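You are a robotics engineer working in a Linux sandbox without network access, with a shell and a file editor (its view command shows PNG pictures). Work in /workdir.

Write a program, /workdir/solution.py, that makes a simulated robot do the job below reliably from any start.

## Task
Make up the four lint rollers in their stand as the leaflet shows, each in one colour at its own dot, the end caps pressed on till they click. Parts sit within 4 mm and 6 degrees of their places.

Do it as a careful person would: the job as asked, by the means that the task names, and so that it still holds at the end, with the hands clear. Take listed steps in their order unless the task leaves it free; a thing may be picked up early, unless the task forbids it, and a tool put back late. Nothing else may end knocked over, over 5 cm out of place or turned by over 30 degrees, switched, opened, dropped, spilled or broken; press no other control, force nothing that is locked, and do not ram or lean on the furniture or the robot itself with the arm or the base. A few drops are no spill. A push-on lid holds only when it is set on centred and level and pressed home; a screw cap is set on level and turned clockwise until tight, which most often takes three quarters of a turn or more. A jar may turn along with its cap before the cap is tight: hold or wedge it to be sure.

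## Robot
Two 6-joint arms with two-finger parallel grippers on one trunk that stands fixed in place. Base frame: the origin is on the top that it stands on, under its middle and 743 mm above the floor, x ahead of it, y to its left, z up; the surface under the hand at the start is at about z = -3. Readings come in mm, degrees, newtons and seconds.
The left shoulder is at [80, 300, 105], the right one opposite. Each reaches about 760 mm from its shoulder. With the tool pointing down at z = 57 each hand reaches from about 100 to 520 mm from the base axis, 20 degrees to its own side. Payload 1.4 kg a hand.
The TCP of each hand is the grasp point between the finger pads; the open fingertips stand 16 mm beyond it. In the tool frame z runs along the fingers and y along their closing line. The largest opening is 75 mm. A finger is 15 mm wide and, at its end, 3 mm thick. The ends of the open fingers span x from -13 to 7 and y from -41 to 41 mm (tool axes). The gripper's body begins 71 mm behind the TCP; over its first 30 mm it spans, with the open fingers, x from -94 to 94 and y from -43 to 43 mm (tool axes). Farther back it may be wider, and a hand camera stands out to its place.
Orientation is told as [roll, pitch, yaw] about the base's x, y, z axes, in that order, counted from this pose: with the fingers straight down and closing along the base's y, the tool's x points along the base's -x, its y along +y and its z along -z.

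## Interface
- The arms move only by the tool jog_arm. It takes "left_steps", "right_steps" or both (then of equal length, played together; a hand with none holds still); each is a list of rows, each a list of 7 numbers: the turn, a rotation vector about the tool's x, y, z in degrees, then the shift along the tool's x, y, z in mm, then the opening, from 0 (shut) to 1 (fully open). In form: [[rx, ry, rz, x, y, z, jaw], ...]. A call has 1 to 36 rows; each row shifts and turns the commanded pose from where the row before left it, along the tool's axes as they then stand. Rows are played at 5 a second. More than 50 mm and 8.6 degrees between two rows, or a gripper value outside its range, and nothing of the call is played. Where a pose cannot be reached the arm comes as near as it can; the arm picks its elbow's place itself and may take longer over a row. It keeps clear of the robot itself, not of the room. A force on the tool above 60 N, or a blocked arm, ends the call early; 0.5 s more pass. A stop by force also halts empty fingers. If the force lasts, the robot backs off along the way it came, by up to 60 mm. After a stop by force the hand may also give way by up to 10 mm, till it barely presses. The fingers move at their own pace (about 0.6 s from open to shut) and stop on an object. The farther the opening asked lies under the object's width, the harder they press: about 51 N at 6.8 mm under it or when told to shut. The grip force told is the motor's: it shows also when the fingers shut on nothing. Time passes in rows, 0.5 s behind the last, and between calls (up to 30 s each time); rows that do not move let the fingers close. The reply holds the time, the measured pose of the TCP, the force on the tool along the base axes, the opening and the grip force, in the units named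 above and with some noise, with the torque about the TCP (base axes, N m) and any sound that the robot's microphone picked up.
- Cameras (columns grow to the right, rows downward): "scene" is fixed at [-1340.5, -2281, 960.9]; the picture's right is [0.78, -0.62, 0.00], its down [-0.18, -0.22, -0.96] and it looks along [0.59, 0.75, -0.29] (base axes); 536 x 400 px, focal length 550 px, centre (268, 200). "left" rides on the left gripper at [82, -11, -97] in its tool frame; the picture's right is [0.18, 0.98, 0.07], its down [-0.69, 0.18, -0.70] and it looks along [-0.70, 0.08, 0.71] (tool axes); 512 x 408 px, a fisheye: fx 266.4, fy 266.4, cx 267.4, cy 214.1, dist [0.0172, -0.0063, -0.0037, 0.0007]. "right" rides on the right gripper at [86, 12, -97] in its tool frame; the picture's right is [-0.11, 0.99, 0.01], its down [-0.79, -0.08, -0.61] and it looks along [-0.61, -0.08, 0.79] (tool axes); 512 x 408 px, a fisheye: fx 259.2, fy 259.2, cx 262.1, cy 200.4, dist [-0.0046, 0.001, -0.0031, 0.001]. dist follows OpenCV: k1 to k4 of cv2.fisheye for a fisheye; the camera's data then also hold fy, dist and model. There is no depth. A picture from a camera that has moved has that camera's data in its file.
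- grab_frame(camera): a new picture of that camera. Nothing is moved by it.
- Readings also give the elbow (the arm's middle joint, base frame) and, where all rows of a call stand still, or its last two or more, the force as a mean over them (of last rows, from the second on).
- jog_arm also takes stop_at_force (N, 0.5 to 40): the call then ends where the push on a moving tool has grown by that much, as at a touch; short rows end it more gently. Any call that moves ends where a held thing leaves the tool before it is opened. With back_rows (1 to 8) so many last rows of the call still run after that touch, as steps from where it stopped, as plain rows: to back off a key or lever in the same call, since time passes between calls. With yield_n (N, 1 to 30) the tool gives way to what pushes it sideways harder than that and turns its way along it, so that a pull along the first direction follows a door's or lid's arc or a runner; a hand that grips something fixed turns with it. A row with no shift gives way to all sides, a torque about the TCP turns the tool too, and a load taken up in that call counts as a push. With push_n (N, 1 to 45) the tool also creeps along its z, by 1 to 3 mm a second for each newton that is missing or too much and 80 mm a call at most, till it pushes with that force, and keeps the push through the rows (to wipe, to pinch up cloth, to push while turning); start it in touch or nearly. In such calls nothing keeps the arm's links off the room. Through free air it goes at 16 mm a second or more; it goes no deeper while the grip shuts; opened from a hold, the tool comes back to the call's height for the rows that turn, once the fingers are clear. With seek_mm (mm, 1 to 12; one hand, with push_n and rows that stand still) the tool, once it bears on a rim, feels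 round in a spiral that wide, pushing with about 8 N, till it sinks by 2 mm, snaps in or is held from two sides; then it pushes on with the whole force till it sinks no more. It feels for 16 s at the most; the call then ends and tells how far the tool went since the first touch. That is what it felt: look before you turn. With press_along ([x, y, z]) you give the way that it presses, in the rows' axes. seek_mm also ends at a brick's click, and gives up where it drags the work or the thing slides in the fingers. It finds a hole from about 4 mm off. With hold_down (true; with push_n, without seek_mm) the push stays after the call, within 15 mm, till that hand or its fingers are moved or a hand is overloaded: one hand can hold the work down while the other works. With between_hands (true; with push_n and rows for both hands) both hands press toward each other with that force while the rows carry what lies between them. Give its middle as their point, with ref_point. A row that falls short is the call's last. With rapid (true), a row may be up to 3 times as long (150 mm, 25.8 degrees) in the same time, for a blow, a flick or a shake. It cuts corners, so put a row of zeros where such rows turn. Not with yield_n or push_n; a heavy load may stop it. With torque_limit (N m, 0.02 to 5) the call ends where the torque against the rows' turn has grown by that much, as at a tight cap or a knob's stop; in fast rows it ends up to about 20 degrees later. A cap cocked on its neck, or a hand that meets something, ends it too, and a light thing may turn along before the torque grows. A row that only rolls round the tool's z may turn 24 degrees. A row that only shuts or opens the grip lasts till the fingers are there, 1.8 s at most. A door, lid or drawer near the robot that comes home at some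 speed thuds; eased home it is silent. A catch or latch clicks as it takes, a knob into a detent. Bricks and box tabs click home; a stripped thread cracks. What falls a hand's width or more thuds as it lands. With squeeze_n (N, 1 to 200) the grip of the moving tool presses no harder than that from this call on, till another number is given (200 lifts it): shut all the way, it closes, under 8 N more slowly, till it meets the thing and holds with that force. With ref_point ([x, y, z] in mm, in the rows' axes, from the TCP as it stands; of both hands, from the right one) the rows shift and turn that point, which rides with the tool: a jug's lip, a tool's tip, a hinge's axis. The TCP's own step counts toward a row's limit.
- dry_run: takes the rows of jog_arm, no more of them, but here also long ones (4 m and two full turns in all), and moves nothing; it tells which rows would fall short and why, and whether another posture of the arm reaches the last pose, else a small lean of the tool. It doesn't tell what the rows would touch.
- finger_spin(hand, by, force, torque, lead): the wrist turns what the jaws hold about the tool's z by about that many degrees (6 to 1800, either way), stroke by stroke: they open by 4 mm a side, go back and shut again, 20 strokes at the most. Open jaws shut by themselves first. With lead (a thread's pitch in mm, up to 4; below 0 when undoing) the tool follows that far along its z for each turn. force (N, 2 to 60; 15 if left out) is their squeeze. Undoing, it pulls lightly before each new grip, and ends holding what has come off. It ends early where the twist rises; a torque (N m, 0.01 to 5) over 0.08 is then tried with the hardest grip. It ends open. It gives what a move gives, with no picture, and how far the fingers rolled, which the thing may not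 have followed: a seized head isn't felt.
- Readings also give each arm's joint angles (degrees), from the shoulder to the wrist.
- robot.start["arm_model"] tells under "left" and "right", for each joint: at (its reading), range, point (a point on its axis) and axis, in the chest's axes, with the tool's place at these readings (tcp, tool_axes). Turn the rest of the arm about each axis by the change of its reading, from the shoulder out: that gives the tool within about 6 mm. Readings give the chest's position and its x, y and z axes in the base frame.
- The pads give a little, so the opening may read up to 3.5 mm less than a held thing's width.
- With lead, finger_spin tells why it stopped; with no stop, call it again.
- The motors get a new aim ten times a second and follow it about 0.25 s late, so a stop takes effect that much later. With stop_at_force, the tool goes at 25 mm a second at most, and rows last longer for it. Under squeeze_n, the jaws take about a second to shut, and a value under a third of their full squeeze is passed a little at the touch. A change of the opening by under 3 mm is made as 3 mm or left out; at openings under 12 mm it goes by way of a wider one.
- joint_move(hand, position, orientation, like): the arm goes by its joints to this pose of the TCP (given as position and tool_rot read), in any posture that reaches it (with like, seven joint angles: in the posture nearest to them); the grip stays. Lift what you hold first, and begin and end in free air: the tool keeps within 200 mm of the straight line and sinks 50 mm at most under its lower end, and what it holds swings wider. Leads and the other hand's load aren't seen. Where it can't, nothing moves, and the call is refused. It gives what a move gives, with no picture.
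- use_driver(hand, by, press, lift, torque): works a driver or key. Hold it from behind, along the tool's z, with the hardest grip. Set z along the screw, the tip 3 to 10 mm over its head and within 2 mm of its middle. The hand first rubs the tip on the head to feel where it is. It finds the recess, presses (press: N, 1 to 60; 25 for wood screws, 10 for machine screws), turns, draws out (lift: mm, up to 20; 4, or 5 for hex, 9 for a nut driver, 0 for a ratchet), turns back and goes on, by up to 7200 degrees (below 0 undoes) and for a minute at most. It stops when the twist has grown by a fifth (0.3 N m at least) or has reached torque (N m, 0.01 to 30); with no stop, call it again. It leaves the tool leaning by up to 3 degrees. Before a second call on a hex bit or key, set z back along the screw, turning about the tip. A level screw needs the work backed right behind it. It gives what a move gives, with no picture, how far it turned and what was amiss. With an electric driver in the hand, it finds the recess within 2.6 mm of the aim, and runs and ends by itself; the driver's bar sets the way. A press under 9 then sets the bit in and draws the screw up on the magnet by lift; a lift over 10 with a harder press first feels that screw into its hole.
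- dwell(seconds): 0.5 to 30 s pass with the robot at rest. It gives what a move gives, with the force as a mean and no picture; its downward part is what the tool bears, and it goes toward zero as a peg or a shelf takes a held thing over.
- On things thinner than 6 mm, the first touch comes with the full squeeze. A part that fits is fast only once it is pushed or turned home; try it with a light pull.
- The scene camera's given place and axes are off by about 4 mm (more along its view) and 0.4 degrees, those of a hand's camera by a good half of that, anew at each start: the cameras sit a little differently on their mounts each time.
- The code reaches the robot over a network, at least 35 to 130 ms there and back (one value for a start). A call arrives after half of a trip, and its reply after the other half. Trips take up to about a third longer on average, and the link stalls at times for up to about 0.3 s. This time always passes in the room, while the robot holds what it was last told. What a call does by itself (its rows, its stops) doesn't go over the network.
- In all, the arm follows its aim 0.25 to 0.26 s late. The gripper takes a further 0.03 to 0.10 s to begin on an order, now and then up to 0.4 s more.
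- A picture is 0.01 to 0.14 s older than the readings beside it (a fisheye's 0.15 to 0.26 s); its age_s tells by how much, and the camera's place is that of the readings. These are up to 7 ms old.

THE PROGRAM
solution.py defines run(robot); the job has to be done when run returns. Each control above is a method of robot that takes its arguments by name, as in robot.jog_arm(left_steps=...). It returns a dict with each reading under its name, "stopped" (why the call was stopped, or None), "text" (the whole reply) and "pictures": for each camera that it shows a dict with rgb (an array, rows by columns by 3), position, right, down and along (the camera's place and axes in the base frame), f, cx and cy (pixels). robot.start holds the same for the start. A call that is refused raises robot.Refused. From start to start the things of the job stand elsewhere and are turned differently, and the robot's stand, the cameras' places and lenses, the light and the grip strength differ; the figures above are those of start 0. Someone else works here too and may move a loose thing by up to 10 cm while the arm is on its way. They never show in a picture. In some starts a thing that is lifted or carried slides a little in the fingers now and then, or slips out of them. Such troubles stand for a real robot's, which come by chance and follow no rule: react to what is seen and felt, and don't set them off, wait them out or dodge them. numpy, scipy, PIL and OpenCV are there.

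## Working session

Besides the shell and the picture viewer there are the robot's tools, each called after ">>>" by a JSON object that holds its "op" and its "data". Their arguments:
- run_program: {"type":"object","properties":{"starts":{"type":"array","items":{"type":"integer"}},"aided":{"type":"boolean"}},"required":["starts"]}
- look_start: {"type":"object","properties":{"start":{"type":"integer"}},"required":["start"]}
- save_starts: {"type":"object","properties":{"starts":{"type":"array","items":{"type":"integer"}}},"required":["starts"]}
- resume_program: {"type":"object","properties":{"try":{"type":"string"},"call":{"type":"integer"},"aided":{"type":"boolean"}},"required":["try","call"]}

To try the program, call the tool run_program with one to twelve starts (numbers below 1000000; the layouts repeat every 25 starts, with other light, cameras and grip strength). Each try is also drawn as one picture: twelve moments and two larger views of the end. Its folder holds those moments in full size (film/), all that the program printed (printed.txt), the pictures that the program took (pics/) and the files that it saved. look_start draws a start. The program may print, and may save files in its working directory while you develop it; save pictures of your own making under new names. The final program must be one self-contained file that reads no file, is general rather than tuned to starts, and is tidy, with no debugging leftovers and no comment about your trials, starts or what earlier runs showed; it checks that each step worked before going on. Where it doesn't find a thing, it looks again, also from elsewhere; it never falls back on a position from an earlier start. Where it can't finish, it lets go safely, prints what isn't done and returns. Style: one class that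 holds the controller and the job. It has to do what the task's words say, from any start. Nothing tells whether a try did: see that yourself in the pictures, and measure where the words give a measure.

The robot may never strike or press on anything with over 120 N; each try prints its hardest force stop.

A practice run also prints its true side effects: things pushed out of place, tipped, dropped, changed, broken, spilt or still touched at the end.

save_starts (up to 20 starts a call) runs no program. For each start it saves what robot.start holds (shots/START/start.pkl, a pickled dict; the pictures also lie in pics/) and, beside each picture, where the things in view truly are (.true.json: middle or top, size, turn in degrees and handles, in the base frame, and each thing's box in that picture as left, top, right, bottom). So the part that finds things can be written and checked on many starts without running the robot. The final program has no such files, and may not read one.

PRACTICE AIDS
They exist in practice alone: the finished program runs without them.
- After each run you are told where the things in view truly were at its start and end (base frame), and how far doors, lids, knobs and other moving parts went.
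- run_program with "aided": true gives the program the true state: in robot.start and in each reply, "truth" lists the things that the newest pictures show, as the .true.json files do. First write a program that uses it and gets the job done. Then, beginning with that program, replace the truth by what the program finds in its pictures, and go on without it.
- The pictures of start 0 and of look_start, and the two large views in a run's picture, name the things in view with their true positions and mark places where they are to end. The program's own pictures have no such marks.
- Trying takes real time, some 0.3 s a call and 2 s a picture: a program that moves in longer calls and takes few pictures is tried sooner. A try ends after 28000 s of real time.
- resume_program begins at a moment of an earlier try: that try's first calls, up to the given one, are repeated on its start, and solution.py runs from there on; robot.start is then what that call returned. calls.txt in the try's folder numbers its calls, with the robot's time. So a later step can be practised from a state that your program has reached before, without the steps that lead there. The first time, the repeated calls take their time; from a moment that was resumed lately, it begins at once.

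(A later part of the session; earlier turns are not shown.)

```bash
cd /workdir && cat src/b_vision.py
```

```text
# ---------------------------------------------------------------------------------------------------- pictures

CELL = 2.0
BENCH_GRID = np.stack(np.meshgrid(np.arange(-70, 780, CELL), np.arange(-800, 640, CELL), [0.0], indexing="ij"),
                      -1)[:, :, 0].astype(np.float32)


def lens_stretch(lens, angle):
    k, square = lens["dist"], angle * angle
    return 1 + square * (k[0] + square * (k[1] + square * (k[2] + square * k[3])))


def project(lens, points):
    """Fisheye pixels of points that are given in the camera's frame."""
    out = np.hypot(points[..., 0], points[..., 1]) + 1e-9
    angle = np.minimum(np.arctan2(out, points[..., 2]), 1.4)
    stretch = angle * lens_stretch(lens, angle) / out
    return points[..., :2] * stretch[..., None] * [lens["f"], lens["fy"]] + [lens["cx"], lens["cy"]]


def pixel_rays(lens, pixels):
    flat = (np.asarray(pixels, float) - [lens["cx"], lens["cy"]]) / [lens["f"], lens["fy"]]
    angle = out = length(flat)[..., None] + 1e-9
    for _ in range(10):
        angle = out / lens_stretch(lens, angle)
    return np.concatenate([flat * np.sin(angle) / out, np.cos(angle)], -1)


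def pixels_of(view, points):
    return project(view.lens, (points - view.p) @ view.R)


def on_level(view, pixels, height):
    """Where the rays through these pixels meet the level plane at this height."""
    rays = pixel_rays(view.lens, pixels) @ view.R.T
    return view.p + rays * ((height - view.p[2]) / np.minimum(rays[..., 2:], -0.01))


def sample(image, pixels, interpolation=cv2.INTER_LINEAR):
    """The image's values at a row or a grid of pixels; zero outside of it."""
    grid = np.asarray(pixels, np.float32)
    values = cv2.remap(image, grid.reshape(-1, grid.shape[-2], 2), None, interpolation)
    return values.reshape(grid.shape[:-1] + image.shape[2:])


def develop(picture, mount, opening):
    """Balance a picture on the grey of the fingers, name each pixel's tint and mark where the room is seen."""
    image = picture["rgb"].astype(np.float32)
    gripper = np.zeros(image.shape[:2], np.uint8)
    for corners in gripper_pieces(opening):
        for face in corners[ConvexHull(corners).simplices]:
            border = np.linspace(face, np.roll(face, -1, 0), 8, axis=1).reshape(-1, 3)
            cv2.fillPoly(gripper, [project(picture, (border - mount[0]) @ mount[1]).round().astype(np.int32)], 1)
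    rows, columns = np.indices(gripper.shape)
    radius = np.hypot(columns - picture["cx"], rows - picture["cy"]).astype(int)
    brightness = np.bincount(radius.ravel(), image.mean(2).ravel()) / np.maximum(np.bincount(radius.ravel()), 1)
    lit = radius < np.flatnonzero(brightness > 0.3 * brightness[200:240].mean())[-1] - 5
    lit[:3] = lit[-3:] = lit[:, :3] = lit[:, -3:] = False
    smooth = cv2.GaussianBlur(image, (0, 0), 0.9)
    fingers = smooth[(cv2.erode(gripper, np.ones((21, 21))) > 0) & lit]
    cast = np.median((fingers + 1) / (fingers.mean(1, keepdims=True) + 1), 0)
    tone = np.log(smooth / cast + 4)
    warm, cold = tone[..., 0] - tone[..., 1], tone[..., 2] - tone[..., 1]
    room = lit & (cv2.dilate(gripper, np.ones((13, 13))) == 0)
    likely = room & (warm < -0.16) & (warm + cold > -0.8) & (cold < 0.15)
    bench = np.array([np.median(warm[likely]), np.median(cold[likely])] if likely.sum() > 3000 else [-0.3, -0.07])
    hue = np.degrees(np.arctan2(-cold, warm))
    tints = np.zeros(gripper.shape, np.uint8)
    for tint, where in (("bench", warm * bench[0] + cold * bench[1] > 0.55 * bench @ bench),
                        ("wood", warm - cold > 0.3),
                        ("red", (warm > 0.45) & (hue <= 40)),
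                        ("orange", (warm > 0.33) & (warm - cold > 0.88) & (hue > 40)),
                        ("green", (warm < -0.3) & (cold < -0.22) & (warm + cold < min(bench.sum() - 0.3, -0.72))),
                        ("blue", (warm < -0.1) & (cold > 0.27))):
        tints[where] = TINTS.index(tint)
    lens = {key: picture[key] for key in ("f", "fy", "cx", "cy", "dist")}
    return Record(lens=lens, image=image / cast, tints=tints, lit=lit.astype(np.uint8), room=room.astype(np.uint8),
                  dark=float(np.median(fingers)))


def edge_candidates(view, edge, reach):
    """For each outline point, the offsets along its normal of the likeliest edges, and how good they are."""
    steps = np.arange(-reach - 3, reach + 3.1, 0.5)
    line = edge.pixels[:, None] + steps[:, None] * edge.normals[:, None]
    along = edge.normals[:, None, ::-1] * [1, -1]
    colours = cv2.blur(sum(sample(view.image, line + k * along) for k in (-1.2, 0, 1.2)) / 3, (3, 1))
    change = np.roll(colours, -2, 1) - np.roll(colours, 2, 1)
    slope = length(change - 0.55 * change.mean(2, keepdims=True))
    contrast = slope / (colours.mean(2) + 12)
    own = sample(view.tints, line, cv2.INTER_NEAREST) == edge.tints[:, None]
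    inside, outside = np.roll(own, 4, 1) | np.roll(own, 6, 1), np.roll(own, -4, 1) & np.roll(own, -5, 1)
    doubt = np.where(edge.tints == TINTS.index("grey"), np.where(edge.creases, 1.0, 0.7), 0.0)[:, None]
    before, after = np.roll(slope, 1, 1), np.roll(slope, -1, 1)
    peak = (slope >= before) & (slope > after) & (contrast > 0.05) & (np.abs(steps) <= reach)
    merit = peak * inside * np.where(outside, doubt, 1) * contrast / (contrast + 0.12)
    offsets = steps + 0.25 * (after - before) / np.maximum(2 * slope - before - after, 1e-6)
    best = np.argsort(-merit, 1)[:, :4]
    merit = np.take_along_axis(merit, best, 1)
    return np.where(merit > 0, np.take_along_axis(offsets, best, 1), 0), merit


def match_edges(jacobian, offsets, merit, starts, widths):
    """The change, in standard deviations, that lays the outline best onto the edges, and each point's edge."""
    change = starts
    for width in widths:
        miss = offsets - (change @ jacobian.T)[..., None]
        fit = merit * np.exp(-0.5 * (miss / width) ** 2)
        weights = fit.max(2)
        chosen = offsets[np.arange(len(offsets)), fit.argmax(2)]
        weighted = jacobian.T * (4 * weights / width ** 2)[:, None]
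        change = np.linalg.solve(weighted @ jacobian + np.eye(starts.shape[1]), weighted @ chosen[..., None])[..., 0]
    best = np.argmax(weights.sum(1) - 0.1 * np.sum(change ** 2, 1))
    return change[best], chosen[best], weights[best]


def round_blobs(view):
    """The whole, roundish patches of each colour in a picture."""
    blobs = []
    inner = cv2.erode(view.room, np.ones((5, 5)))
    brightness = cv2.GaussianBlur(view.image.max(2), (0, 0), 0.8)
    for colour in COLOURS:
        mask = cv2.morphologyEx((view.tints == TINTS.index(colour)).astype(np.uint8), cv2.MORPH_OPEN, np.ones((3, 3)))
        for border in cv2.findContours(mask, cv2.RETR_EXTERNAL, cv2.CHAIN_APPROX_NONE)[0]:
            pixels = border[:, 0]
            if cv2.contourArea(border) < 40 or not inner[pixels[:, 1], pixels[:, 0]].all():
                continue
            centre, axes, angle = cv2.fitEllipse(border)
            shape = turn(2, angle)[:2, :2] * axes / 2
            if min(axes) < 0.35 * max(axes) or np.std(length((pixels - centre) @ np.linalg.inv(shape).T)) > 0.075:
                continue
            disc = np.mgrid[-0.4:0.41:0.05, -0.4:0.41:0.05].reshape(2, -1).T @ shape.T + centre
            middle = sample(brightness, disc)
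            blobs.append(Record(view=view, colour=colour, centre=np.array(centre), border=pixels,
                                holed=middle.min() < 0.62 * np.percentile(middle, 75)))
    return blobs


def name_blob(blob, bench):
    """Which kind of part a blob is, judged by its size on the bench, and where its middle lies; else None."""
    for kind in ["ring"] if blob.holed else ["cap", "dot"]:
        height = bench + PROFILES[kind][:, 1].mean()
        middle = on_level(blob.view, blob.centre, height)
        sight = unit(middle - blob.view.p)
        width = np.ptp(on_level(blob.view, blob.border, height) @ unit(np.cross(sight, Z)))
        if sight[2] < -0.42 and 0.72 < width / (2 * RADIUS[kind]) < 1.3:
            return kind, middle
    return None


def gather_blobs(blobs, bench, tolerance):
    """For each kind and colour, the blobs that most pictures place alike, and that place."""
    sightings = {}
    for blob in blobs:
        named = name_blob(blob, bench)
        if named:
            sightings.setdefault((named[0], blob.colour), []).append((blob, named[1]))
    groups = {}
    for key, seen in sightings.items():
        places = np.array([place for _, place in seen])
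        steep = np.array([-unit(place - blob.view.p)[2] for blob, place in seen])
        near = length(places[:, None] - places) < tolerance
        members = np.flatnonzero(near[np.argmax(near @ steep ** 2)])
        groups[key] = Record(blobs=[seen[i][0] for i in members], place=np.median(places[members], 0))
    return groups


def plan_view(view, height):
    """Pixels of the bench grid raised to this height, and where the picture shows them well."""
    points = BENCH_GRID + np.float32(Z * height - view.p)
    pixels = project(view.lens, points @ view.R.astype(np.float32)).astype(np.float32)
    steep = view.p[2] - height > 0.27 * length(points)
    return pixels, (sample(view.room, pixels, cv2.INTER_NEAREST) > 0) & steep


def tint_shares(views, height):
    """For each cell at this height, the share of the pictures that show each tint there, and how many show it."""
    counts = np.zeros((len(TINTS),) + BENCH_GRID.shape[:2], np.float32)
    for view in views:
        pixels, seen = plan_view(view, height)
        counts += (sample(view.tints, pixels, cv2.INTER_NEAREST) == np.arange(len(TINTS))[:, None, None]) & seen
    total = counts.sum(0)
    return dict(zip(TINTS, counts / np.maximum(total, 1))), total


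def lying_handle(share, scale):
    """Foot and direction of the handle-shaped patch in a map of one colour's share; else None."""
    mask = cv2.morphologyEx((share > 0.5).astype(np.uint8), cv2.MORPH_CLOSE, np.ones((3, 3)))
    count, labels = cv2.connectedComponents(mask)
    for label in range(1, count):
        points = BENCH_GRID[labels == label].astype(float)
        if len(points) * CELL ** 2 < 1500:
            continue
        middle = points.mean(0)
        axis = np.linalg.svd(points - middle, full_matrices=False)[2][0]
        axis *= np.sign(np.sum(((points - middle) @ axis) ** 3))
        along = (points - middle) @ axis
        if 0.7 < np.ptp(along) / (HEIGHT["handle"] * scale) < 1.2:
            return middle + axis * along.min(), axis
    return None


def upright_tubes(views, bench, scale):
    """Likely places of upright cores and refills, best first: their rims coincide when seen at their own height."""
    top = bench + HEIGHT["core"] * scale
    slopes, count = np.zeros((2,) + BENCH_GRID.shape[:2], np.float32), 0
    for view in views:
        pixels, seen = plan_view(view, top)
        slope = np.array(np.gradient(sample(np.log(view.image.mean(2) + 8), pixels)))
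        slopes += seen * slope / (np.hypot(*slope) + 0.06)
        count = count + seen
    slopes /= count + 0.7
    grey = np.min([cv2.blur(np.where(seen > 0, shares["grey"], 0.8).astype(np.float32), (9, 9))
                   for shares, seen in (tint_shares(views, height) for height in (top - 5, (top + bench) / 2))], 0)
    offsets = np.mgrid[-15:16, -15:16] * CELL
    distance = np.hypot(*offsets) + 1e-9

    def rim(radius):
        band = np.exp(-0.5 * ((distance - radius * scale) / 1.3) ** 2)
        return sum(cv2.filter2D(slopes[i], -1, band * offsets[i] / distance / band.sum()) for i in (0, 1))

    scores = {"core": rim(PROFILES["core"][0, 0]), "refill": (rim(PROFILES["refill"][0, 0] - 0.7)
                                                                - rim(RADIUS["refill"] + 0.7)) / 1.5}
    found = []
    for kind, score in scores.items():
        score = score * (grey > 0.75)
        for cell in np.argwhere((score > 0.15) & (score == cv2.dilate(score, np.ones((15, 15))))):
            found.append((score[tuple(cell)], kind, BENCH_GRID[tuple(cell)] + Z * bench))
    return [(kind, place) for _, kind, place in sorted(found, key=lambda entry: -entry[0])]


def leaflet_boxes(views, bench, tubes):
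    """Boxes round the leaflets that lean back behind the work, from the straight edges where they meet the bench."""
    paper, bare = np.zeros((2,) + BENCH_GRID.shape[:2])
    for view in views:
        pixels, seen = plan_view(view, bench)
        free = np.ones_like(view.room)
        for tube in tubes:
            rims = [tube + turn(2, np.arange(0, 360, 30)) @ [28, 0, height] for height in (0, 55, 110)]
            cv2.fillConvexPoly(free, cv2.convexHull(pixels_of(view, np.vstack(rims)).astype(np.int32)), 0)
        seen &= sample(free, pixels, cv2.INTER_NEAREST) > 0
        tints = sample(view.tints, pixels, cv2.INTER_NEAREST)
        paper += seen & (tints == TINTS.index("grey")) & (sample(view.image.mean(2), pixels) > 2 * view.dark)
        bare += seen & (tints == TINTS.index("bench"))
    bare, paper = bare > 0.25 * paper, paper > 4 * bare
    front = BENCH_GRID[paper & np.roll(paper, -3, 0) & ~np.roll(paper, 1, 0) & np.roll(bare, 4, 0)].astype(float)
    front = front[front[:, 0] > 330]
    boxes = []
    while len(front) > 25:
        normals = turn(2, np.arange(-35, 35.1, 0.5)) @ X
        depths = (normals @ front.T / 2).astype(int) + 400
        votes = np.array([np.convolve(np.bincount(row, minlength=1200), np.ones(3), "same") for row in depths])
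        i, depth = np.unravel_index(votes.argmax(), votes.shape)
        if votes[i, depth] < 25:
            break
        normal, along = normals[i], np.cross(Z, normals[i])
        on_line = front[np.abs(depths[i] - depth) <= 1]
        front = front[np.abs(depths[i] - depth) > 5]
        origin = normal * np.mean(on_line @ normal)
        spots = np.arange(-900, 700, 4.0)
        behind = origin + 12 * normal + spots[:, None] * along
        gaps = spots[sample(cv2.blur(bare.astype(np.float32), (5, 5)),
                            (behind - BENCH_GRID[0, 0])[:, 1::-1] / CELL) > 0.6]
        gaps = np.r_[spots[0], gaps, spots[-1]]
        for k in np.flatnonzero(np.histogram(on_line @ along, gaps)[0] >= 12):
            R = np.column_stack([normal, along, Z]) @ turn(1, 31)
            half = np.array([60, (gaps[k + 1] - gaps[k]) / 2, 175])
            boxes.append((origin + Z * bench + along * (gaps[k] + half[1]) + R @ (half * [1, 0, 1]), R, half))
    return boxes
```

```bash
cd /workdir && cat src/c_belief.py
```

```text
# ---------------------------------------------------------------------------------------------------- the job

# An arm's errors: joint offsets, sag for each N m, backlash, what differs with each posture, the camera's mount.
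OFFSET, SAG, BACKLASH, PLAY, MOUNT = (slice(6 * i, 6 * i + 6) for i in range(5))
ARM_ERRORS = np.array([[0, 0, 0, 0, 0, 0], [0, 0.04, 0.08, 0.35, 0.3, 0.3], [0.11, 0, 0, 0.13, 0.11, 0.08],
                       [0, 0, 0, 0, 0, 0], [0, 0, 0, 0, 0, 0]]).ravel()
ARM_SPREAD = np.array([[0.5, 0.4, 0.4, 1.5, 1.8, 2.2], [0, 0.02, 0.03, 0.1, 0.2, 0.3], [0.04, 0, 0, 0.04, 0.04, 0.04],
                       [0.11, 0.04, 0.05, 0.1, 0.1, 0.11], [2.5, 2.5, 2.5, 0.25, 0.25, 0.25]]).ravel()
BENCH, SCALE = 60, 61

# How much a thing may shift and turn when it is brushed, by how it rests.
GIVE = {"standing": [2, 2, 0.02, 0.02, 0.02, 0.7], "lying": [2, 2, 0.7, 0.7, 0.7, 1.5],
        "held": [1.5, 0.3, 1.5, 0.5, 3, 0.5], "socketed": [0.5, 0.5, 0.05, 0.8, 0.8, 0],
        "threaded": [0.5, 0.5, 0.1, 0.5, 0.5, 0]}
LANDING = {"standing": [1.5, 1.5, 9, 0.02, 0.02, 0], "socketed": [0.8, 0.8, 2, 1.2, 1.2, 0],
           "threaded": [0.6, 0.6, 2, 0.5, 0.5, 0]}

# For each kind of part, in the leaflet's order: the height of its seat, how far above that it starts to engage, how
# much higher it arrives, how well it has to be lined up, how far it may slide down by itself, how far the fingers
# back off from it and how hard they hold it.
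ORDER = ("handle", "ring", "core", "refill", "cap")
SEAT_HEIGHT = dict(zip(ORDER, (9.7, 91, 100.5, 100.5, 201.5)))
ENTRY = dict(zip(ORDER, (31.5, 120, 110.5, 99.7, 9.5)))
ARRIVAL = dict(zip(ORDER, (22, 22, 18, 28, 18)))
LINE_UP = dict(zip(ORDER, (1.0, 0.9, 0.9, 0.5, 0.7)))
SLIDES = dict(zip(ORDER, ([0, 10], [10, 20, 30, 40], [0, 20], [0, 20], [0])))
BACK_OFF = dict(zip(ORDER, (50, 50, 65, 65, 35)))
SQUEEZE = dict(zip(ORDER, (35, 30, 25, 18, 30)))
GRASP_ROOM, RELEASE_ROOM, LIFT, EASY, SETBACKS = 22, 16, 46, 2.2, 16

# The first pictures: the arm's swing to its own side, the tool's reach and height, its tilt and its turn.
SURVEY = ((0, 310, 160, 0, 15), (33, 290, 160, 0, -20), (35, 185, 160, 0, 5), (-3, 175, 160, 0, 15),
          (-42, 175, 160, 0, 0), (-72, 200, 160, 0, -10), (-70, 300, 160, 0, -15), (-58, 370, 165, 5, 25),
          (-38, 280, 160, 0, -15), (-30, 270, 225, 22, 10), (-24, 380, 170, 8, 20))
SEARCH = [(x, y, 0) for y in (120, 280, -30, -190, 400, -380, -540) for x in (120, 280, 440, 590)
          if x < 500 or y > 0]


class RollerJob:
    """Controls both arms, keeps track of the parts and makes up the rollers."""

    def __init__(self, robot):
        self.robot = robot
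        self.reading = robot.start
        self.random = np.random.default_rng(0)
        self.arms = {}
        for index, hand in enumerate(SIDE):
            p, R = self.read_pose(hand)
            picture = robot.start["pictures"][hand]
            axes = Rotation.from_matrix(np.column_stack([picture[key] for key in ("right", "down", "along")]))
            self.arms[hand] = Record(
                kind="arm", hand=hand, slot=index * len(ARM_ERRORS), errors=ARM_ERRORS.copy(), held=None,
                mount=(R.T @ (picture["position"] - p), R.T @ axes.as_matrix()), q=joint_angles(hand, p, R),
                opening=FULL_OPENING, jaw=FULL_OPENING, aim=None, command=None, slack=np.zeros(6), watched=None,
                lag=np.outer([1.0, 0, 0], np.ones(6)))
        self.bench, self.scale = -3.0, 1.0
        self.covariance = np.diag(np.r_[ARM_SPREAD, ARM_SPREAD, 6, 0.06] ** 2)
        self.things, self.boxes, self.trays, self.stand, self.bare = [], [], [], None, None

    # ------------------------------------------------------------------------------------------ what is believed

    def read_pose(self, hand):
        R = Rotation.from_euler("xyz", self.reading[hand + "_tool_rot"], degrees=True).as_matrix()
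        return np.array(self.reading[hand + "_position"]), R @ TOOL_DOWN

    def take_reading(self, reading):
        """Adopt a reply's readings. What was known of an arm's errors in its last posture fades as it moves."""
        self.reading = reading
        for arm in self.arms.values():
            q = joint_angles(arm.hand, *self.read_pose(arm.hand))
            moved = np.where(np.abs(q - arm.q).max() > 0.15, q - arm.q, 0)
            kept, span = np.exp(-length(moved) / 10), slice(arm.slot + PLAY.start, arm.slot + PLAY.stop)
            arm.errors[PLAY] *= kept
            self.covariance[span] *= kept
            self.covariance[:, span] *= kept
            self.covariance[span, span] += np.diag(ARM_SPREAD[PLAY] ** 2) * (1 - kept ** 2)
            arm.slack = np.clip(arm.slack + moved / 0.13, -1, 1)
            arm.q, arm.opening = q, reading[arm.hand + "_opening"]

    @staticmethod
    def error_weights(arm, q):
        """How much each of an arm's joint errors counts in a posture."""
        torques = gravity_torques(arm_chain(arm.hand, q))
        return np.array([np.ones(6), torques, np.clip(torques / 0.06 - arm.slack, -1, 1), np.ones(6)])

    def joint_errors(self, arm, q):
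        return np.sum(self.error_weights(arm, q) * arm.errors[:MOUNT.start].reshape(4, 6), 0)

    def pose(self, body):
        """The believed pose of an arm's tool or of a thing; None stands for the base."""
        if body is None:
            return np.zeros(3), np.eye(3)
        if body.kind == "arm":
            chain = arm_chain(body.hand, body.q + self.joint_errors(body, body.q))
            return chain.p, chain.R
        p, R = self.pose(body.parent)
        return p + R @ body.p, R @ body.R

    @staticmethod
    def camera_mount(arm):
        error = arm.errors[MOUNT]
        return arm.mount[0] + error[:3], rotation(error[3:]) @ arm.mount[1]

    def place_view(self, view):
        """Give a picture the believed pose of its camera."""
        (p, R), mount = self.pose(view.arm), self.camera_mount(view.arm)
        view.p, view.R = p + R @ mount[0], R @ mount[1]

    def sensitivity(self, body, point):
        """How a point on an arm's tool or on a thing shifts and turns with each value of the filter."""
        if body is None:
            return np.zeros((6, len(self.covariance)))
        if body.kind == "arm":
            M = self.sensitivity(None, point)
            jacobian = arm_jacobian(arm_chain(body.hand, body.q + self.joint_errors(body, body.q)), point)
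            M[:, body.slot:body.slot + MOUNT.start] = np.tile(jacobian, 4) * self.error_weights(body, body.q).ravel()
            return M
        M = self.sensitivity(body.parent, point)
        M[:, body.slot:body.slot + 6] = twist_map(self.pose(body)[0], self.pose(body.parent)[1], point)
        return M

    def seen_sensitivity(self, view, thing):
        """The same for a thing as a camera sees it, with the kit's scale as a seventh row."""
        point, mount = self.pose(thing)[0], view.arm.slot + MOUNT.start
        M = self.sensitivity(thing, point) - self.sensitivity(view.arm, point)
        M[:, mount:mount + 6] -= twist_map(view.p, self.pose(view.arm)[1], point)
        return np.vstack([M, np.eye(len(self.covariance))[SCALE]])

    def forget(self, slot, spread):
        span = slice(slot, slot + len(spread))
        self.covariance[span] = self.covariance[:, span] = 0
        self.covariance[span, span] = np.diag(np.square(spread))

    def loosen(self, thing, times=1.0):
        span = slice(thing.slot, thing.slot + 6)
        self.covariance[span, span] += np.diag(np.square(GIVE[thing.rest])) * times ** 2

    def surprise(self, H, miss, noise):
        return miss @ np.linalg.solve(H @ self.covariance @ H.T + noise, miss)

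    def correct(self, H, miss, noise):
        """One step of the Kalman filter."""
        gain = np.linalg.solve(H @ self.covariance @ H.T + noise, H @ self.covariance).T
        step = gain @ miss
        self.covariance -= gain @ H @ self.covariance
        self.covariance = (self.covariance + self.covariance.T) / 2
        self.bench += step[BENCH]
        self.scale += step[SCALE]
        for arm in self.arms.values():
            arm.errors += step[arm.slot:arm.slot + len(ARM_ERRORS)]
        for thing in self.things:
            thing.p = thing.p + step[thing.slot:thing.slot + 3]
            thing.R = rotation(step[thing.slot + 3:thing.slot + 6]) @ thing.R

    def put(self, thing, rest, parent, p, R, spread):
        """Believe that a thing rests this way on a parent, at about this pose in the base frame."""
        origin, axes = self.pose(parent)
        thing.rest, thing.parent, thing.p, thing.R, thing.missed = rest, parent, axes.T @ (p - origin), axes.T @ R, 0
        thing.seat = None
        self.forget(thing.slot, spread)
        if rest == "standing":
            H = np.zeros((1, len(self.covariance)))
            H[0, thing.slot + 2], H[0, BENCH] = 1, -1
            self.correct(H, np.array([self.bench - thing.p[2]]), np.array([[0.01]]))

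    def add_thing(self, kind, colour):
        thing = Record(kind=kind, colour=colour, slot=len(self.covariance), rest=None, parent=None, p=np.zeros(3),
                       R=np.eye(3), seat=None, missed=0)
        self.covariance = np.pad(self.covariance, (0, 6))
        self.things.append(thing)
        return thing

    def located(self):
        return [thing for thing in self.things if thing.rest]

    # ------------------------------------------------------------------------------------------ seeing

    def visible(self, view, thing, points):
        """Which points of a thing neither the robot nor another thing hides in a picture."""
        clear = sample(view.lit, pixels_of(view, points), cv2.INTER_NEAREST) > 0
        for arm in self.arms.values():
            p, R = self.pose(arm)
            for corners in gripper_pieces(arm.opening):
                clear &= ~hidden_by_piece(corners, (view.p - p) @ R, (points - p) @ R, 0 if thing is arm.held else 2)
            balls = HAND_BALLS[:0] if arm is view.arm else gripper_balls(0, arm.mount[0])[:-2 * len(FINGER_BALLS)]
            centres, radii = arm_balls(arm.hand, arm.q[None], balls)
            clear &= ~hidden_by_balls(centres[0], radii, view.p, points)
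        for other in self.located():
            if other is not thing:
                p, R = self.pose(other)
                eye, local = (view.p - p) @ R / self.scale, (points - p) @ R / self.scale
                for profile, place, _ in solids_of(other):
                    half = profile.max(0) * [1, 0.5]
                    near = clear & hidden_by_balls((place + Z * half[1])[None], length(half) + 9, eye, local)
                    if near.any():
                        clear[near] = ~hidden_by_solid(profile, eye - place, local[near] - place)
        return clear

    def expected_edges(self, view, thing, change):
        """The visible outline of a thing whose pose and scale are changed a little, and how it moves with them."""
        p, R = self.pose(thing)
        p, R, scale = p + change[:3], rotation(change[3:6]) @ R, self.scale + change[6]
        eye, rows = (view.p - p) @ R / scale, []
        for profile, place, tint in solids_of(thing):
            spacing = max(1.6, length(eye - place - Z * profile[:, 1].mean()) * 3 / view.lens["f"])
            points, tangents, outward, creases = outline(profile, eye - place, spacing, tint == "grey")
            across = unit(np.cross(tangents, points + place - eye))
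            across *= np.sign(np.sum(across * outward, 1))[:, None]
            open_view = ~hidden_by_solid(profile, eye - place, points + 0.15 * across)
            rows.append(np.column_stack([(points + place) @ R.T * scale + p, tangents @ R.T, across @ R.T, creases,
                                         np.full(len(points), TINTS.index(tint))])[open_view])
        rows = np.vstack(rows)
        whole = len(rows)
        rows = rows[self.visible(view, thing, rows[:, :3])]
        points = rows[:, :3]
        pixels = pixels_of(view, points)
        rates = np.stack([(pixels_of(view, points + 0.01 * axis) - pixels) / 0.01 for axis in (X, Y, Z)], -1)
        normals = unit(np.einsum("nij,nj->ni", rates, rows[:, 3:6]))[:, ::-1] * [1, -1]
        normals *= np.sign(np.einsum("ni,nij,nj->n", normals, rates, rows[:, 6:9]))[:, None]
        pull = np.einsum("ni,nij->nj", normals, rates)
        jacobian = np.column_stack([pull, np.cross(points - p, pull) * DEGREE, np.sum(pull * (points - p), 1) / scale])
        return Record(points=points, pixels=pixels, normals=normals, jacobian=jacobian, creases=rows[:, 9] > 0,
                      tints=rows[:, 10], share=len(rows) / max(whole, 1))

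    def fit_outline(self, view, thing, slack):
        """Lay a thing's outline onto a picture. Gives how much of it is found and what that measures; else None."""
        H = self.seen_sensitivity(view, thing)
        give = H[:, thing.slot:thing.slot + 6] * GIVE[thing.rest] * slack
        values, vectors = np.linalg.eigh(H @ self.covariance @ H.T + give @ give.T)
        root = 1.5 * vectors * np.sqrt(np.maximum(values, 0))
        change = np.zeros(7)
        for attempt in range(4):
            edge = self.expected_edges(view, thing, root @ change)
            if len(edge.pixels) < 14:
                return None
            jacobian = edge.jacobian @ root
            reach = 3 if attempt else int(np.clip(2 * np.percentile(length(jacobian), 90), 3, 30))
            offsets, merit = edge_candidates(view, edge, reach)
            offsets += (jacobian @ change)[:, None]
            starts = change + np.vstack([np.zeros(7), self.random.normal(0, 0.7, (2 * reach - 6, 7))])
            before = change
            change, offsets, weights = match_edges(jacobian, offsets, merit, starts,
                                                   np.geomspace(max(reach / 3.5, 1.3), 0.6, 7))
            if np.abs(jacobian @ (change - before)).max() < 1.5:
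                break
        found = weights > 0.17
        precision = weights * found / 0.3 ** 2 * min(1, 50 / max(found.sum(), 1))
        A = np.column_stack([edge.jacobian, ~edge.creases, edge.normals, offsets])
        normal = A.T * precision @ A + np.diag([0] * 7 + [0.2 ** -2, 0.15 ** -2, 0.15 ** -2, 0])
        normal -= normal[:, 7:10] @ np.linalg.solve(normal[7:10, 7:10], normal[7:10])
        values, vectors = np.linalg.eigh(normal[:7, :7])
        values, vectors = values[values > 1e-4], vectors[:, values > 1e-4]
        rows = (vectors * np.sqrt(values)).T
        floor = rows * [0.1, 0.1, 0.1, 0.05, 0.05, 0.05, 0.002]
        return Record(support=found.mean(), count=found.sum(), share=edge.share, edge=edge, found=found,
                      measurement=(rows @ H, vectors.T @ normal[:7, 10] / np.sqrt(values),
                                   np.eye(len(rows)) + floor @ floor.T))

    def track(self, view, thing, slacks=(0.3, 3.0)):
        """Refine the belief by a thing's outline. True if it is seen, False if it is missing, None if out of view."""
        self.place_view(view)
        p, R = self.pose(thing)
        ends = np.array([p + R @ (place + Z * height) * self.scale for profile, place, _ in solids_of(thing)
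                         for height in np.linspace(0, profile[:, 1].max(), 4)])
        if not sample(view.lit, pixels_of(view, ends)).any() or length(ends - view.p).min() > 520:
            return None
        for slack in slacks:
            fit = self.fit_outline(view, thing, slack)
            if fit is None or fit.share < 0.25:
                return None
            sure = fit.support > 0.62 and fit.share > 0.45 and fit.count > 22
            if fit.support > 0.45 and fit.count > 11 and self.surprise(*fit.measurement) < 30:
                break
            if sure and slack > 1:
                self.loosen(thing, slack)
                break
        else:
            if fit.share < 0.6 or len(fit.found) < 30:
                return None
            thing.missed += 1
            return False
        H, miss, noise = fit.measurement
        self.correct(H, miss, noise * max(1, self.surprise(H, miss, noise) / 12) ** 2)
        thing.missed = 0
        return True

    def picture(self, arm):
        view = develop(self.robot.grab_frame(camera=arm.hand)["pictures"][arm.hand], self.camera_mount(arm),
                       arm.opening)
        view.arm, view.reading, view.slack = arm, self.reading, arm.slack
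        self.place_view(view)
        return view

    def study(self, view):
        """Track all things in a picture, those that are best known first, and note what was seen of each."""
        things = sorted(self.located(), key=lambda thing: np.trace(self.covariance[thing.slot:, thing.slot:][:3, :3]))
        view.seen = {thing.slot: self.track(view, thing) for thing in things}
        self.place_view(view)
        return view

    def look(self, arm):
        return self.study(self.picture(arm))

    def revisit(self, views):
        """Yield earlier pictures, each with the arms believed to stand as they then did."""
        now, slacks = self.reading, [arm.slack for arm in self.arms.values()]
        for view in views:
            self.take_reading(view.reading)
            view.arm.slack = view.slack
            self.place_view(view)
            yield view
        self.take_reading(now)
        for arm, slack in zip(self.arms.values(), slacks):
            arm.slack = slack

    # ------------------------------------------------------------------------------------------ finding the parts

    def rough_calibration(self, views):
        """Find the arms' joint offsets and the bench's height from the coloured discs that several pictures show."""
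        blobs = [blob for view in views for blob in round_blobs(view)]
        arms = list(self.arms.values())
        for tolerance in (40, 15):
            groups = [group for group in gather_blobs(blobs, self.bench, tolerance).values() if len(group.blobs) > 1]
            if len(groups) < 3:
                return
            heights = np.array([group.place[2] - self.bench for group in groups])
            sights = {arm.hand: [] for arm in arms}
            for view in self.revisit(views):
                q = view.arm.q + self.joint_errors(view.arm, view.arm.q) - view.arm.errors[OFFSET]
                sights[view.arm.hand] += [[i, *q, *view.arm.mount[1] @ pixel_rays(view.lens, blob.centre)]
                                          for i, group in enumerate(groups) for blob in group.blobs
                                          if blob.view is view]

            def misses(x):
                places = np.column_stack([x[19:].reshape(-1, 2), heights + x[18]])
                out = [[(x[18] + 3) / 6]]
                for arm, errors in zip(arms, x[:18].reshape(2, 9)):
                    rows = np.array(sights[arm.hand]).reshape(-1, 10)
                    chain = arm_chain(arm.hand, rows[:, 1:7] + errors[:6])
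                    lines = np.einsum("ni,nij->nj", places[rows[:, 0].astype(int)] - chain.p, chain.R)
                    out += [(unit(lines - arm.mount[0] - errors[6:]) - rows[:, 7:]).ravel() / 0.006,
                            errors / np.r_[ARM_SPREAD[OFFSET], ARM_SPREAD[MOUNT][:3]]]
                return np.concatenate(out)

            start = np.r_[np.zeros(18), self.bench, np.ravel([group.place[:2] for group in groups])]
            x = least_squares(misses, start, loss="soft_l1", f_scale=1.5, x_scale="jac", max_nfev=60).x
            self.bench = x[18]
            for arm, errors in zip(arms, x[:18].reshape(2, 9)):
                arm.errors[OFFSET], arm.errors[MOUNT][:3] = errors[:6], errors[6:]
                if len(sights[arm.hand]) > 10:
                    self.forget(arm.slot, np.minimum(ARM_SPREAD[OFFSET], 0.5))
            list(self.revisit(views))
        self.forget(BENCH, [2.0])

    def find_stand(self, views, groups):
        """Place the stand by its row of four dots; the sockets are on the side where its plate is wider."""
        if any(("dot", colour) not in groups for colour in COLOURS):
            return
        dots = np.array([groups["dot", colour].place for colour in COLOURS])
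        middle = dots.mean(0)
        along = unit(np.linalg.svd(dots - middle)[2][0] * [1, 1, 0])
        shares, _ = tint_shares(views, middle[2])
        plate = [sample(shares["bench"], (dots + side * 40 * np.cross(Z, along) - BENCH_GRID[0, 0])[:, 1::-1] / CELL)
                 for side in (1, -1)]
        along *= 1 if plate[0].sum() > plate[1].sum() else -1
        order = np.argsort(dots @ along)
        steps = np.diff(dots[order], axis=0)
        scale = np.mean(steps @ along) / SOCKET_PITCH
        if abs(scale - 1) > 0.2 or length(steps - steps.mean(0)).max() > 8:
            return
        if self.stand.order is None:
            self.scale = scale
            self.forget(SCALE, [0.01])
        self.stand.order = [COLOURS[i] for i in order]
        R = np.column_stack([along, np.cross(Z, along), Z])
        foot = middle * [1, 1, 0] + Z * self.bench - R[:, 1] * DOT_ROW * self.scale
        self.put(self.stand, "standing", None, foot, R, [3, 3, 9, 0.02, 0.02, 1])

    def confirm(self, thing, rest, p, R, views):
        """Try a place for a missing thing, and keep it only if its outline shows there in the pictures."""
        spread = [3, 3, 9, 0.02, 0.02, 0] if rest == "standing" else [4, 4, 2, 1.5, 1.5, 2]
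        self.put(thing, rest, None, p, R, spread)
        nearest = sorted(views, key=lambda view: length(view.p - p))[:8]
        fits = [self.fit_outline(view, thing, 0) for view in self.revisit(nearest)]
        supports = [fit.support for fit in fits if fit and fit.share > 0.5]
        if not supports or np.median(supports) < 0.55:
            thing.rest = None
        return bool(thing.rest)

    def find_missing(self, views):
        """Search pictures for all things whose place isn't known."""
        missing = [thing for thing in self.things if not thing.rest]
        groups = gather_blobs([blob for view in self.revisit(views) for blob in round_blobs(view)], self.bench, 12)
        if not self.stand.rest:
            self.find_stand(views, groups)
        for thing in missing:
            if (thing.kind, thing.colour) in groups:
                foot = groups[thing.kind, thing.colour].place * [1, 1, 0] + Z * self.bench
                self.confirm(thing, "standing", foot, np.eye(3), views)
        for height in (25, 12):
            handles = [thing for thing in missing if thing.kind == "handle" and not thing.rest]
            shares = tint_shares(views, self.bench + height * self.scale)[0] if handles else None
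            for thing in handles:
                line = lying_handle(shares[thing.colour], self.scale)
                if line:
                    foot = line[0] + Z * (self.bench + height * self.scale)
                    self.confirm(thing, "lying", foot, align(Z, line[1]), views)
        if any(thing.colour == "grey" for thing in missing):
            for kind, foot in upright_tubes(views, self.bench, self.scale):
                spare = [thing for thing in missing if thing.kind == kind and not thing.rest]
                if spare and all(length(self.pose(thing)[0][:2] - foot[:2]) > 30 for thing in self.located()):
                    self.confirm(spare[0], "standing", foot, np.eye(3), views)
        found = [thing for thing in missing if thing.rest]
        for view in self.revisit(views):
            for thing in found:
                self.track(view, thing, slacks=(0,))
        for thing in found:
            thing.missed = 0

    def list_parts(self):
        self.stand = self.add_thing("stand", "black")
        self.stand.order = None
        for kind in ("ring", "cap", "handle", "core", "refill"):
            for colour in COLOURS:
                self.add_thing(kind, "grey" if kind in ("core", "refill") else colour)
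```

```bash
cd /workdir && cat src/d_motion.py
```

```text
    # ------------------------------------------------------------------------------------------ keeping clear

    def hulls(self, thing):
        """Cylinders (start, end, radius) that cover a thing."""
        p, R = self.pose(thing)
        if thing.kind == "stand":
            pieces = [(socket_place(i), socket_place(i) + Z * HEIGHT["socket"], RADIUS["socket"]) for i in range(4)]
        elif thing.kind == "handle":
            pieces = [(0 * Z, Z * GRIP_LENGTH, RADIUS["handle"]), (Z * GRIP_LENGTH, Z * HEIGHT["handle"], ROD_RADIUS)]
        else:
            pieces = [(0 * Z, Z * HEIGHT[thing.kind], RADIUS[thing.kind])]
        return [(p + R @ start * self.scale, p + R @ end * self.scale, radius * self.scale)
                for start, end, radius in pieces]

    def tool_balls(self, arm):
        """Balls that cover an arm's gripper and what it holds, in the tool frame."""
        p, R = self.pose(arm)
        balls = []
        for start, end, radius in self.hulls(arm.held) if arm.held else []:
            rim = turn(2, np.linspace(0, 360, int(radius / 2.5), endpoint=False)) @ X @ self.pose(arm.held)[1].T
            for middle in np.linspace(start, end, 2 + int(length(end - start) / 18)):
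                balls += [[*(middle + spoke * (radius - 3) - p) @ R, 4] for spoke in rim]
        return np.vstack([*balls, gripper_balls(max(arm.opening, arm.jaw), arm.mount[0])])

    def surroundings(self, arm, near=(), other_postures=None):
        """What an arm has to keep clear of. At work its fingers may come up to the things that are named as near."""
        other = self.arms[OTHER[arm.hand]]
        postures = other.q[None] if other_postures is None else np.reshape(other_postures, (-1, 6))
        centres, radii = arm_balls(other.hand, postures, self.tool_balls(other))
        shapes = [(cylinder_distance, piece, False) for piece in MAST]
        shapes += [(box_distance, box, False) for box in self.boxes] + [(box_distance, box, True) for box in self.trays]
        shapes += [(box_distance, (base * [1, 1, 0], np.eye(3), np.array([42, 105, 14])), True)
                   for base in SHOULDER.values()]
        shapes.append((cylinder_distance, (SHOULDER[other.hand] - Z * 105, SHOULDER[other.hand] + Z * 50, 65), False))
        for thing in self.located():
            if thing.rest != "held":
                shapes += [(cylinder_distance, hull, thing.slot in near) for hull in self.hulls(thing)]
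            if thing.kind == "stand":
                p, R = self.pose(thing)
                shapes.append((box_distance, (p, R, STAND_HALF * [1, 1, 2] * self.scale), False))
        return Record(shapes=shapes, centres=centres.reshape(-1, 3), radii=np.tile(radii, len(postures)) + 8)

    def clearance(self, arm, q, tool_balls, around, at_work=False):
        """The least distance, for each posture, between an arm and its surroundings, itself included."""
        centres, radii = arm_balls(arm.hand, q, tool_balls)
        base, upper, _, hand = np.cumsum([len(balls) for balls in LINK_BALLS])
        own = ball_gaps(centres[:, hand:], centres[:, :upper], radii[:upper]) - radii[hand:]
        wrist = np.sum((centres[:, hand - 1] - SHOULDER[arm.hand]) * turn(2, q[:, 0])[..., 0], 1) - 50
        centres, radii = centres[:, base:], radii[base:]
        fingers = at_work * 999.0 * (np.arange(len(radii)) >= len(radii) - 2 * len(FINGER_BALLS))
        gaps = (centres[..., 2] - radii - self.bench) * (1 if at_work else 0.4) + radii + fingers
        if len(around.radii):
            gaps = np.minimum(gaps, ball_gaps(centres, around.centres[None], around.radii))
        middles = centres.mean(0)
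        spread = length(centres - middles).max(0) + radii + 40
        for distance, shape, near in around.shapes:
            close = distance(middles, *shape) < spread
            if close.any():
                gaps[:, close] = np.minimum(gaps[:, close], distance(centres[:, close], *shape) + near * fingers[close])
        return np.min([(gaps - radii).min(1), own.min(1), wrist], 0)

    def route(self, arm, goal):
        """Postures that lead an arm to the goal through free air, found by two random trees; else None."""
        balls, around = self.tool_balls(arm), self.surroundings(arm)
        ends = np.array([self.posture(arm), goal])
        tight = self.clearance(arm, ends, balls, around) - 2

        def free_part(a, b):
            line = np.linspace(a, b, 2 + int(length((b - a) * JOINT_REACH) / 10))
            needed = np.minimum(margin, (tight + 0.15 * length((line[:, None] - ends) * JOINT_REACH)).min(1))
            blocked = np.flatnonzero(self.clearance(arm, line, balls, around) < needed)
            return (line[int(blocked[0] * 0.7)], False) if len(blocked) else (b, True)

        def grow(tree, target):
            branch = min(tree, key=lambda branch: length((branch[-1] - target) * JOINT_REACH))
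            end, arrived = free_part(branch[-1], target)
            tree.append(branch + [end])
            return arrived

        trees, margin = ([[ends[0]]], [[ends[1]]]), 20
        if free_part(*ends)[1]:
            return ends
        for count in range(500):
            margin = 20 if count < 200 else 10
            spread = self.random.uniform(20, 200 + count) / JOINT_REACH
            target = self.random.normal(ends[0] + (ends[1] - ends[0]) * self.random.beta(0.5, 0.5), spread)
            grow(trees[count % 2], np.clip(target, JOINT_LOW, JOINT_HIGH))
            if grow(trees[1 - count % 2], trees[count % 2][-1][-1]):
                break
        else:
            return None
        path = trees[0][-1] + trees[1][-1][-2::-1]
        for _ in range(40):
            i, j = np.sort(self.random.choice(len(path) - 1, 2))
            a, b = (path[k] + (path[k + 1] - path[k]) * self.random.random() for k in (i, j))
            if i < j and free_part(a, b)[1]:
                path = path[:i + 1] + [a, b] + path[j + 1:]
        for i in range(len(path) - 2, 0, -1):
            if free_part(path[i - 1], path[i + 1])[1]:
                del path[i]

    # ------------------------------------------------------------------------------------------ moving

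    def posture(self, arm):
        """The joint angles that an arm is believed to have truly."""
        return arm.q + self.joint_errors(arm, arm.q)

    def anchor(self, arm, lift=0.0):
        """Command an arm to where it is, or just above, so that its commanded pose is known."""
        p, R = self.read_pose(arm.hand)
        try:
            self.take_reading(self.robot.joint_move(hand=arm.hand, position=(p + Z * lift).tolist(),
                                                    orientation=self.reading[arm.hand + "_tool_rot"]))
            p = p + Z * lift
        except self.robot.Refused:
            pass
        arm.aim, arm.command = (p, R), joint_angles(arm.hand, p, R)

    def play(self, arm, commands, **options):
        """Send joint commands to an arm, as rows of steps of its tool that are rounded as the robot rounds them."""
        waiting, rows = list(commands), []
        while waiting:
            (p, R), chain = arm.aim, arm_chain(arm.hand, waiting[0])
            swing, shift = rotation_vector(R.T @ chain.R).round(2), ((chain.p - p) @ R).round(1)
            if length(swing) > 8.4 or length(shift) > 48:
                waiting.insert(0, (arm.command + waiting[0]) / 2)
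            else:
                rows.append(np.r_[swing, shift, arm.jaw / FULL_OPENING].tolist())
                arm.aim, arm.command = (p + R @ shift, R @ rotation(swing)), waiting.pop(0)
        for first in range(0, len(rows), 36):
            self.take_reading(self.robot.jog_arm(**{arm.hand + "_steps": rows[first:first + 36]}, **options))
            if self.reading["stopped"]:
                reason = self.reading["stopped"]
                self.anchor(arm)
                raise RuntimeError(reason)

    def drive(self, arm, path, learn=0.3):
        """Follow true postures, with the commands ahead by the joints' lag, which is learnt from where they stop."""
        at, way, commands = arm.q, np.zeros(6), []
        for posture in path:
            goal = posture - self.joint_errors(arm, posture)
            way = np.where(np.abs(goal - at) > 0.12, np.sign(goal - at), way)
            at = np.where(way * (goal - at) > 0, goal, at)
            load = gravity_torques(arm_chain(arm.hand, at)) * LAG_PER_TORQUE
            causes = np.array([way * (FRICTION_LAG + np.abs(load)), load, FRICTION_LAG / 2])
            commands.append(at + np.sum(arm.lag * causes, 0))
        self.play(arm, commands + commands[-1:])
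        miss = np.clip(at - arm.q, -1, 1) * np.abs(way)
        arm.lag = np.clip(arm.lag + learn * miss * causes / np.sum(causes ** 2, 0), [[0.3], [-3], [-3]], 3)

    def withdraw(self, arm):
        """Raise an arm clear of the work, on its own side."""
        swing = 15 * SIDE[arm.hand]
        p = SHOULDER[arm.hand] + turn(2, swing) @ [270, 0, 215]
        self.travel(arm, joint_angles(arm.hand, p, tool_axes(swing, 42)), precedence=False)

    def travel(self, arm, goal, precedence=True):
        """Take an arm to a posture through free air; if it has precedence, the other arm makes way where it must."""
        if joint_room(goal) < -6:
            raise RuntimeError(f"a pose is out of the {arm.hand} arm's reach")
        path = self.route(arm, goal)
        if path is None and precedence:
            self.withdraw(self.arms[OTHER[arm.hand]])
            path = self.route(arm, goal)
        if path is None:
            raise RuntimeError(f"the {arm.hand} arm finds no free way")
        arm.watched = None
        for a, b in zip(path, path[1:]):
            chain = arm_chain(arm.hand, np.linspace(a, b, 9))
            swing = length(rotation_vector(chain.R[1:] @ chain.R[:-1].transpose(0, 2, 1)))
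            rows = 8 * max(length(np.diff(chain.p, axis=0)).max() / 42, swing.max() / 8, np.abs(b - a).max() / 80)
            self.drive(arm, a + (b - a) * eased(rows)[:, None])
            if np.abs(self.posture(arm) - b).max() > 4:
                self.anchor(arm)
                raise RuntimeError(f"the {arm.hand} arm was held up on its way")

    def glide(self, arm, p, R, step=10.0, learn=0.3):
        """Move the tool to a pose along a straight line."""
        here, axes = self.pose(arm)
        swing = rotation_vector(R @ axes.T)
        shares = eased(max(length(p - here), 3 * length(swing)) / step)[:, None]
        path = joint_angles(arm.hand, here + (p - here) * shares, rotation(swing * shares) @ axes)
        if joint_room(path).min() < -6:
            raise RuntimeError(f"a pose is out of the {arm.hand} arm's reach")
        self.drive(arm, path, learn)

    def settle(self, arm, p, R, tolerance, point=np.zeros(3)):
        """Bring the tool to a pose in free air, and nudge it till a point of the tool frame is within the tolerance."""
        for count in range(7):
            self.glide(arm, p, R, learn=0.6 if count else 0.3)
            here, axes = self.pose(arm)
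            if length((here - p + (axes - R) @ point) * [1, 1, 0.7]) < tolerance * (1 + count / 6):
                break

    def set_jaws(self, arm, opening, squeeze=200):
        arm.jaw = min(opening, FULL_OPENING)
        self.play(arm, [arm.command] * 2, squeeze_n=squeeze)

    # ------------------------------------------------------------------------------------------ looking around

    def viewpoint(self, arm, target, distance, elevation, across=None, other_postures=None):
        """Put a camera where it sees a point well, if a direction is given from the side of that."""
        headings, tilts, ranges, sides = (grid.ravel() for grid in np.meshgrid(
            np.arange(-180, 180, 15) + self.random.uniform(0, 15), np.arange(0, 70, 10),
            distance * np.array([0.8, 1.0, 1.3, 1.7, 2.2]), [-0.45, 0, 0.45]))
        R = tool_axes(headings, tilts)
        sight = np.einsum("nij,nj->ni", R, unit([-0.45, 0, 1] + sides[:, None] * Y))
        eyes = target - sight * ranges[:, None]
        q = joint_angles(arm.hand, eyes - R @ arm.mount[0], R)
        cost = (np.abs(np.log(ranges / distance)) + np.abs(np.degrees(np.arcsin(-sight[:, 2])) - elevation) / 50
                + 0.3 * np.abs(sides) + length((q - arm.q) * JOINT_REACH) / 1500)
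        if across is not None:
            cost += 1.5 * (sight @ unit(across)) ** 2
        able = (joint_room(q) > 4) & (np.minimum(eyes, eyes - R @ arm.mount[0])[:, 2] > self.bench + 150)
        order = np.flatnonzero(able)[np.argsort(cost[able])][:400]
        around = self.surroundings(arm, other_postures=other_postures)
        for first in range(0, len(order), 40):
            batch = order[first:first + 40]
            good = self.clearance(arm, q[batch], gripper_balls(FULL_OPENING, arm.mount[0]), around) > 24
            lines = np.linspace(eyes[batch], target - 45 * sight[batch], 16, axis=1)
            good &= ball_gaps(lines, around.centres[None], around.radii).min(1) > -4
            for shape_distance, shape, _ in around.shapes:
                good &= shape_distance(lines, *shape).min(1) > 0
            if good.any():
                arm.jaw = FULL_OPENING
                self.travel(arm, q[batch[good][0]])
                arm.watched = target
                return True
        return False

    def still_picture(self, arm):
        self.play(arm, [arm.command])
        return self.picture(arm)

    def survey(self):
        """Picture the bench from above what may stand on it, and find the parts, the tray and the leaflets."""
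        self.list_parts()
        unknown = [(np.array([500, 0, 0]), np.eye(3), np.array([370, 900, 105])),
                   (np.array([500, 0, -50]), turn(1, 31), np.array([80, 900, 420]))]
        self.boxes, views = unknown, []
        for arm in self.arms.values():
            self.anchor(arm, 25)
        for arm in self.arms.values():
            arm.jaw = 0
            for swing, reach, height, tilt, twist in SURVEY:
                swing *= SIDE[arm.hand]
                p = SHOULDER[arm.hand] * [1, 1, 0] + turn(2, swing) @ [reach, 0, height]
                self.travel(arm, joint_angles(arm.hand, p, tool_axes(swing + twist * SIDE[arm.hand], tilt)))
                views.append(self.still_picture(arm))
        self.map_bench(views)

    def map_bench(self, views):
        self.rough_calibration(views)
        self.find_missing(views)
        list(self.revisit(views))
        self.bare = tint_shares(views, self.bench)[0]["bench"]
        self.boxes = leaflet_boxes(views, self.bench, [thing.p for thing in self.located() if thing.colour == "grey"])
        for thing in self.located():
            if thing.rest == "lying" and thing.p[2] > self.bench + 18:
                middle = thing.p + thing.R[:, 2] * HEIGHT["handle"] / 2 * self.scale - Z * 24
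                self.trays.append((middle, align(X, unit(thing.R[:, 2] * [1, 1, 0])), np.array([130, 45, 18])))

    def look_at(self, place):
        """A studied picture of a place from the nearer camera that can get a view of it; else None."""
        for arm in sorted(self.arms.values(), key=lambda arm: abs(length(place - SHOULDER[arm.hand]) - 330)):
            if self.viewpoint(arm, place, 250, self.random.uniform(45, 75), self.random.normal(size=3) * [1, 1, 0]):
                return self.study(self.still_picture(arm))
        return None

    def search(self):
        """Find the things that have gone missing: where they were, round about there, and all over the bench."""
        places, views = [], []
        for thing in self.located():
            if thing.missed >= 2:
                place = np.mean([hull[:2] for hull in self.hulls(thing)], (0, 1))
                views += filter(None, [self.look_at(place)])
                if thing.missed:
                    thing.rest = thing.seat = None
                    places += [place * [1, 1, 0] + turn(2, 137.5 * k) @ X * 45 * np.sqrt(k) for k in range(7)]
        for place in places + [np.array(spot, float) for spot in 2 * SEARCH]:
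            if all(thing.rest for thing in self.things):
                return
            views += filter(None, [self.look_at(place)])
            self.find_missing(views[-5:])
        missing = [f"{thing.colour} {thing.kind}" for thing in self.things if not thing.rest]
        if missing:
            raise RuntimeError("not found: " + ", ".join(missing))
```

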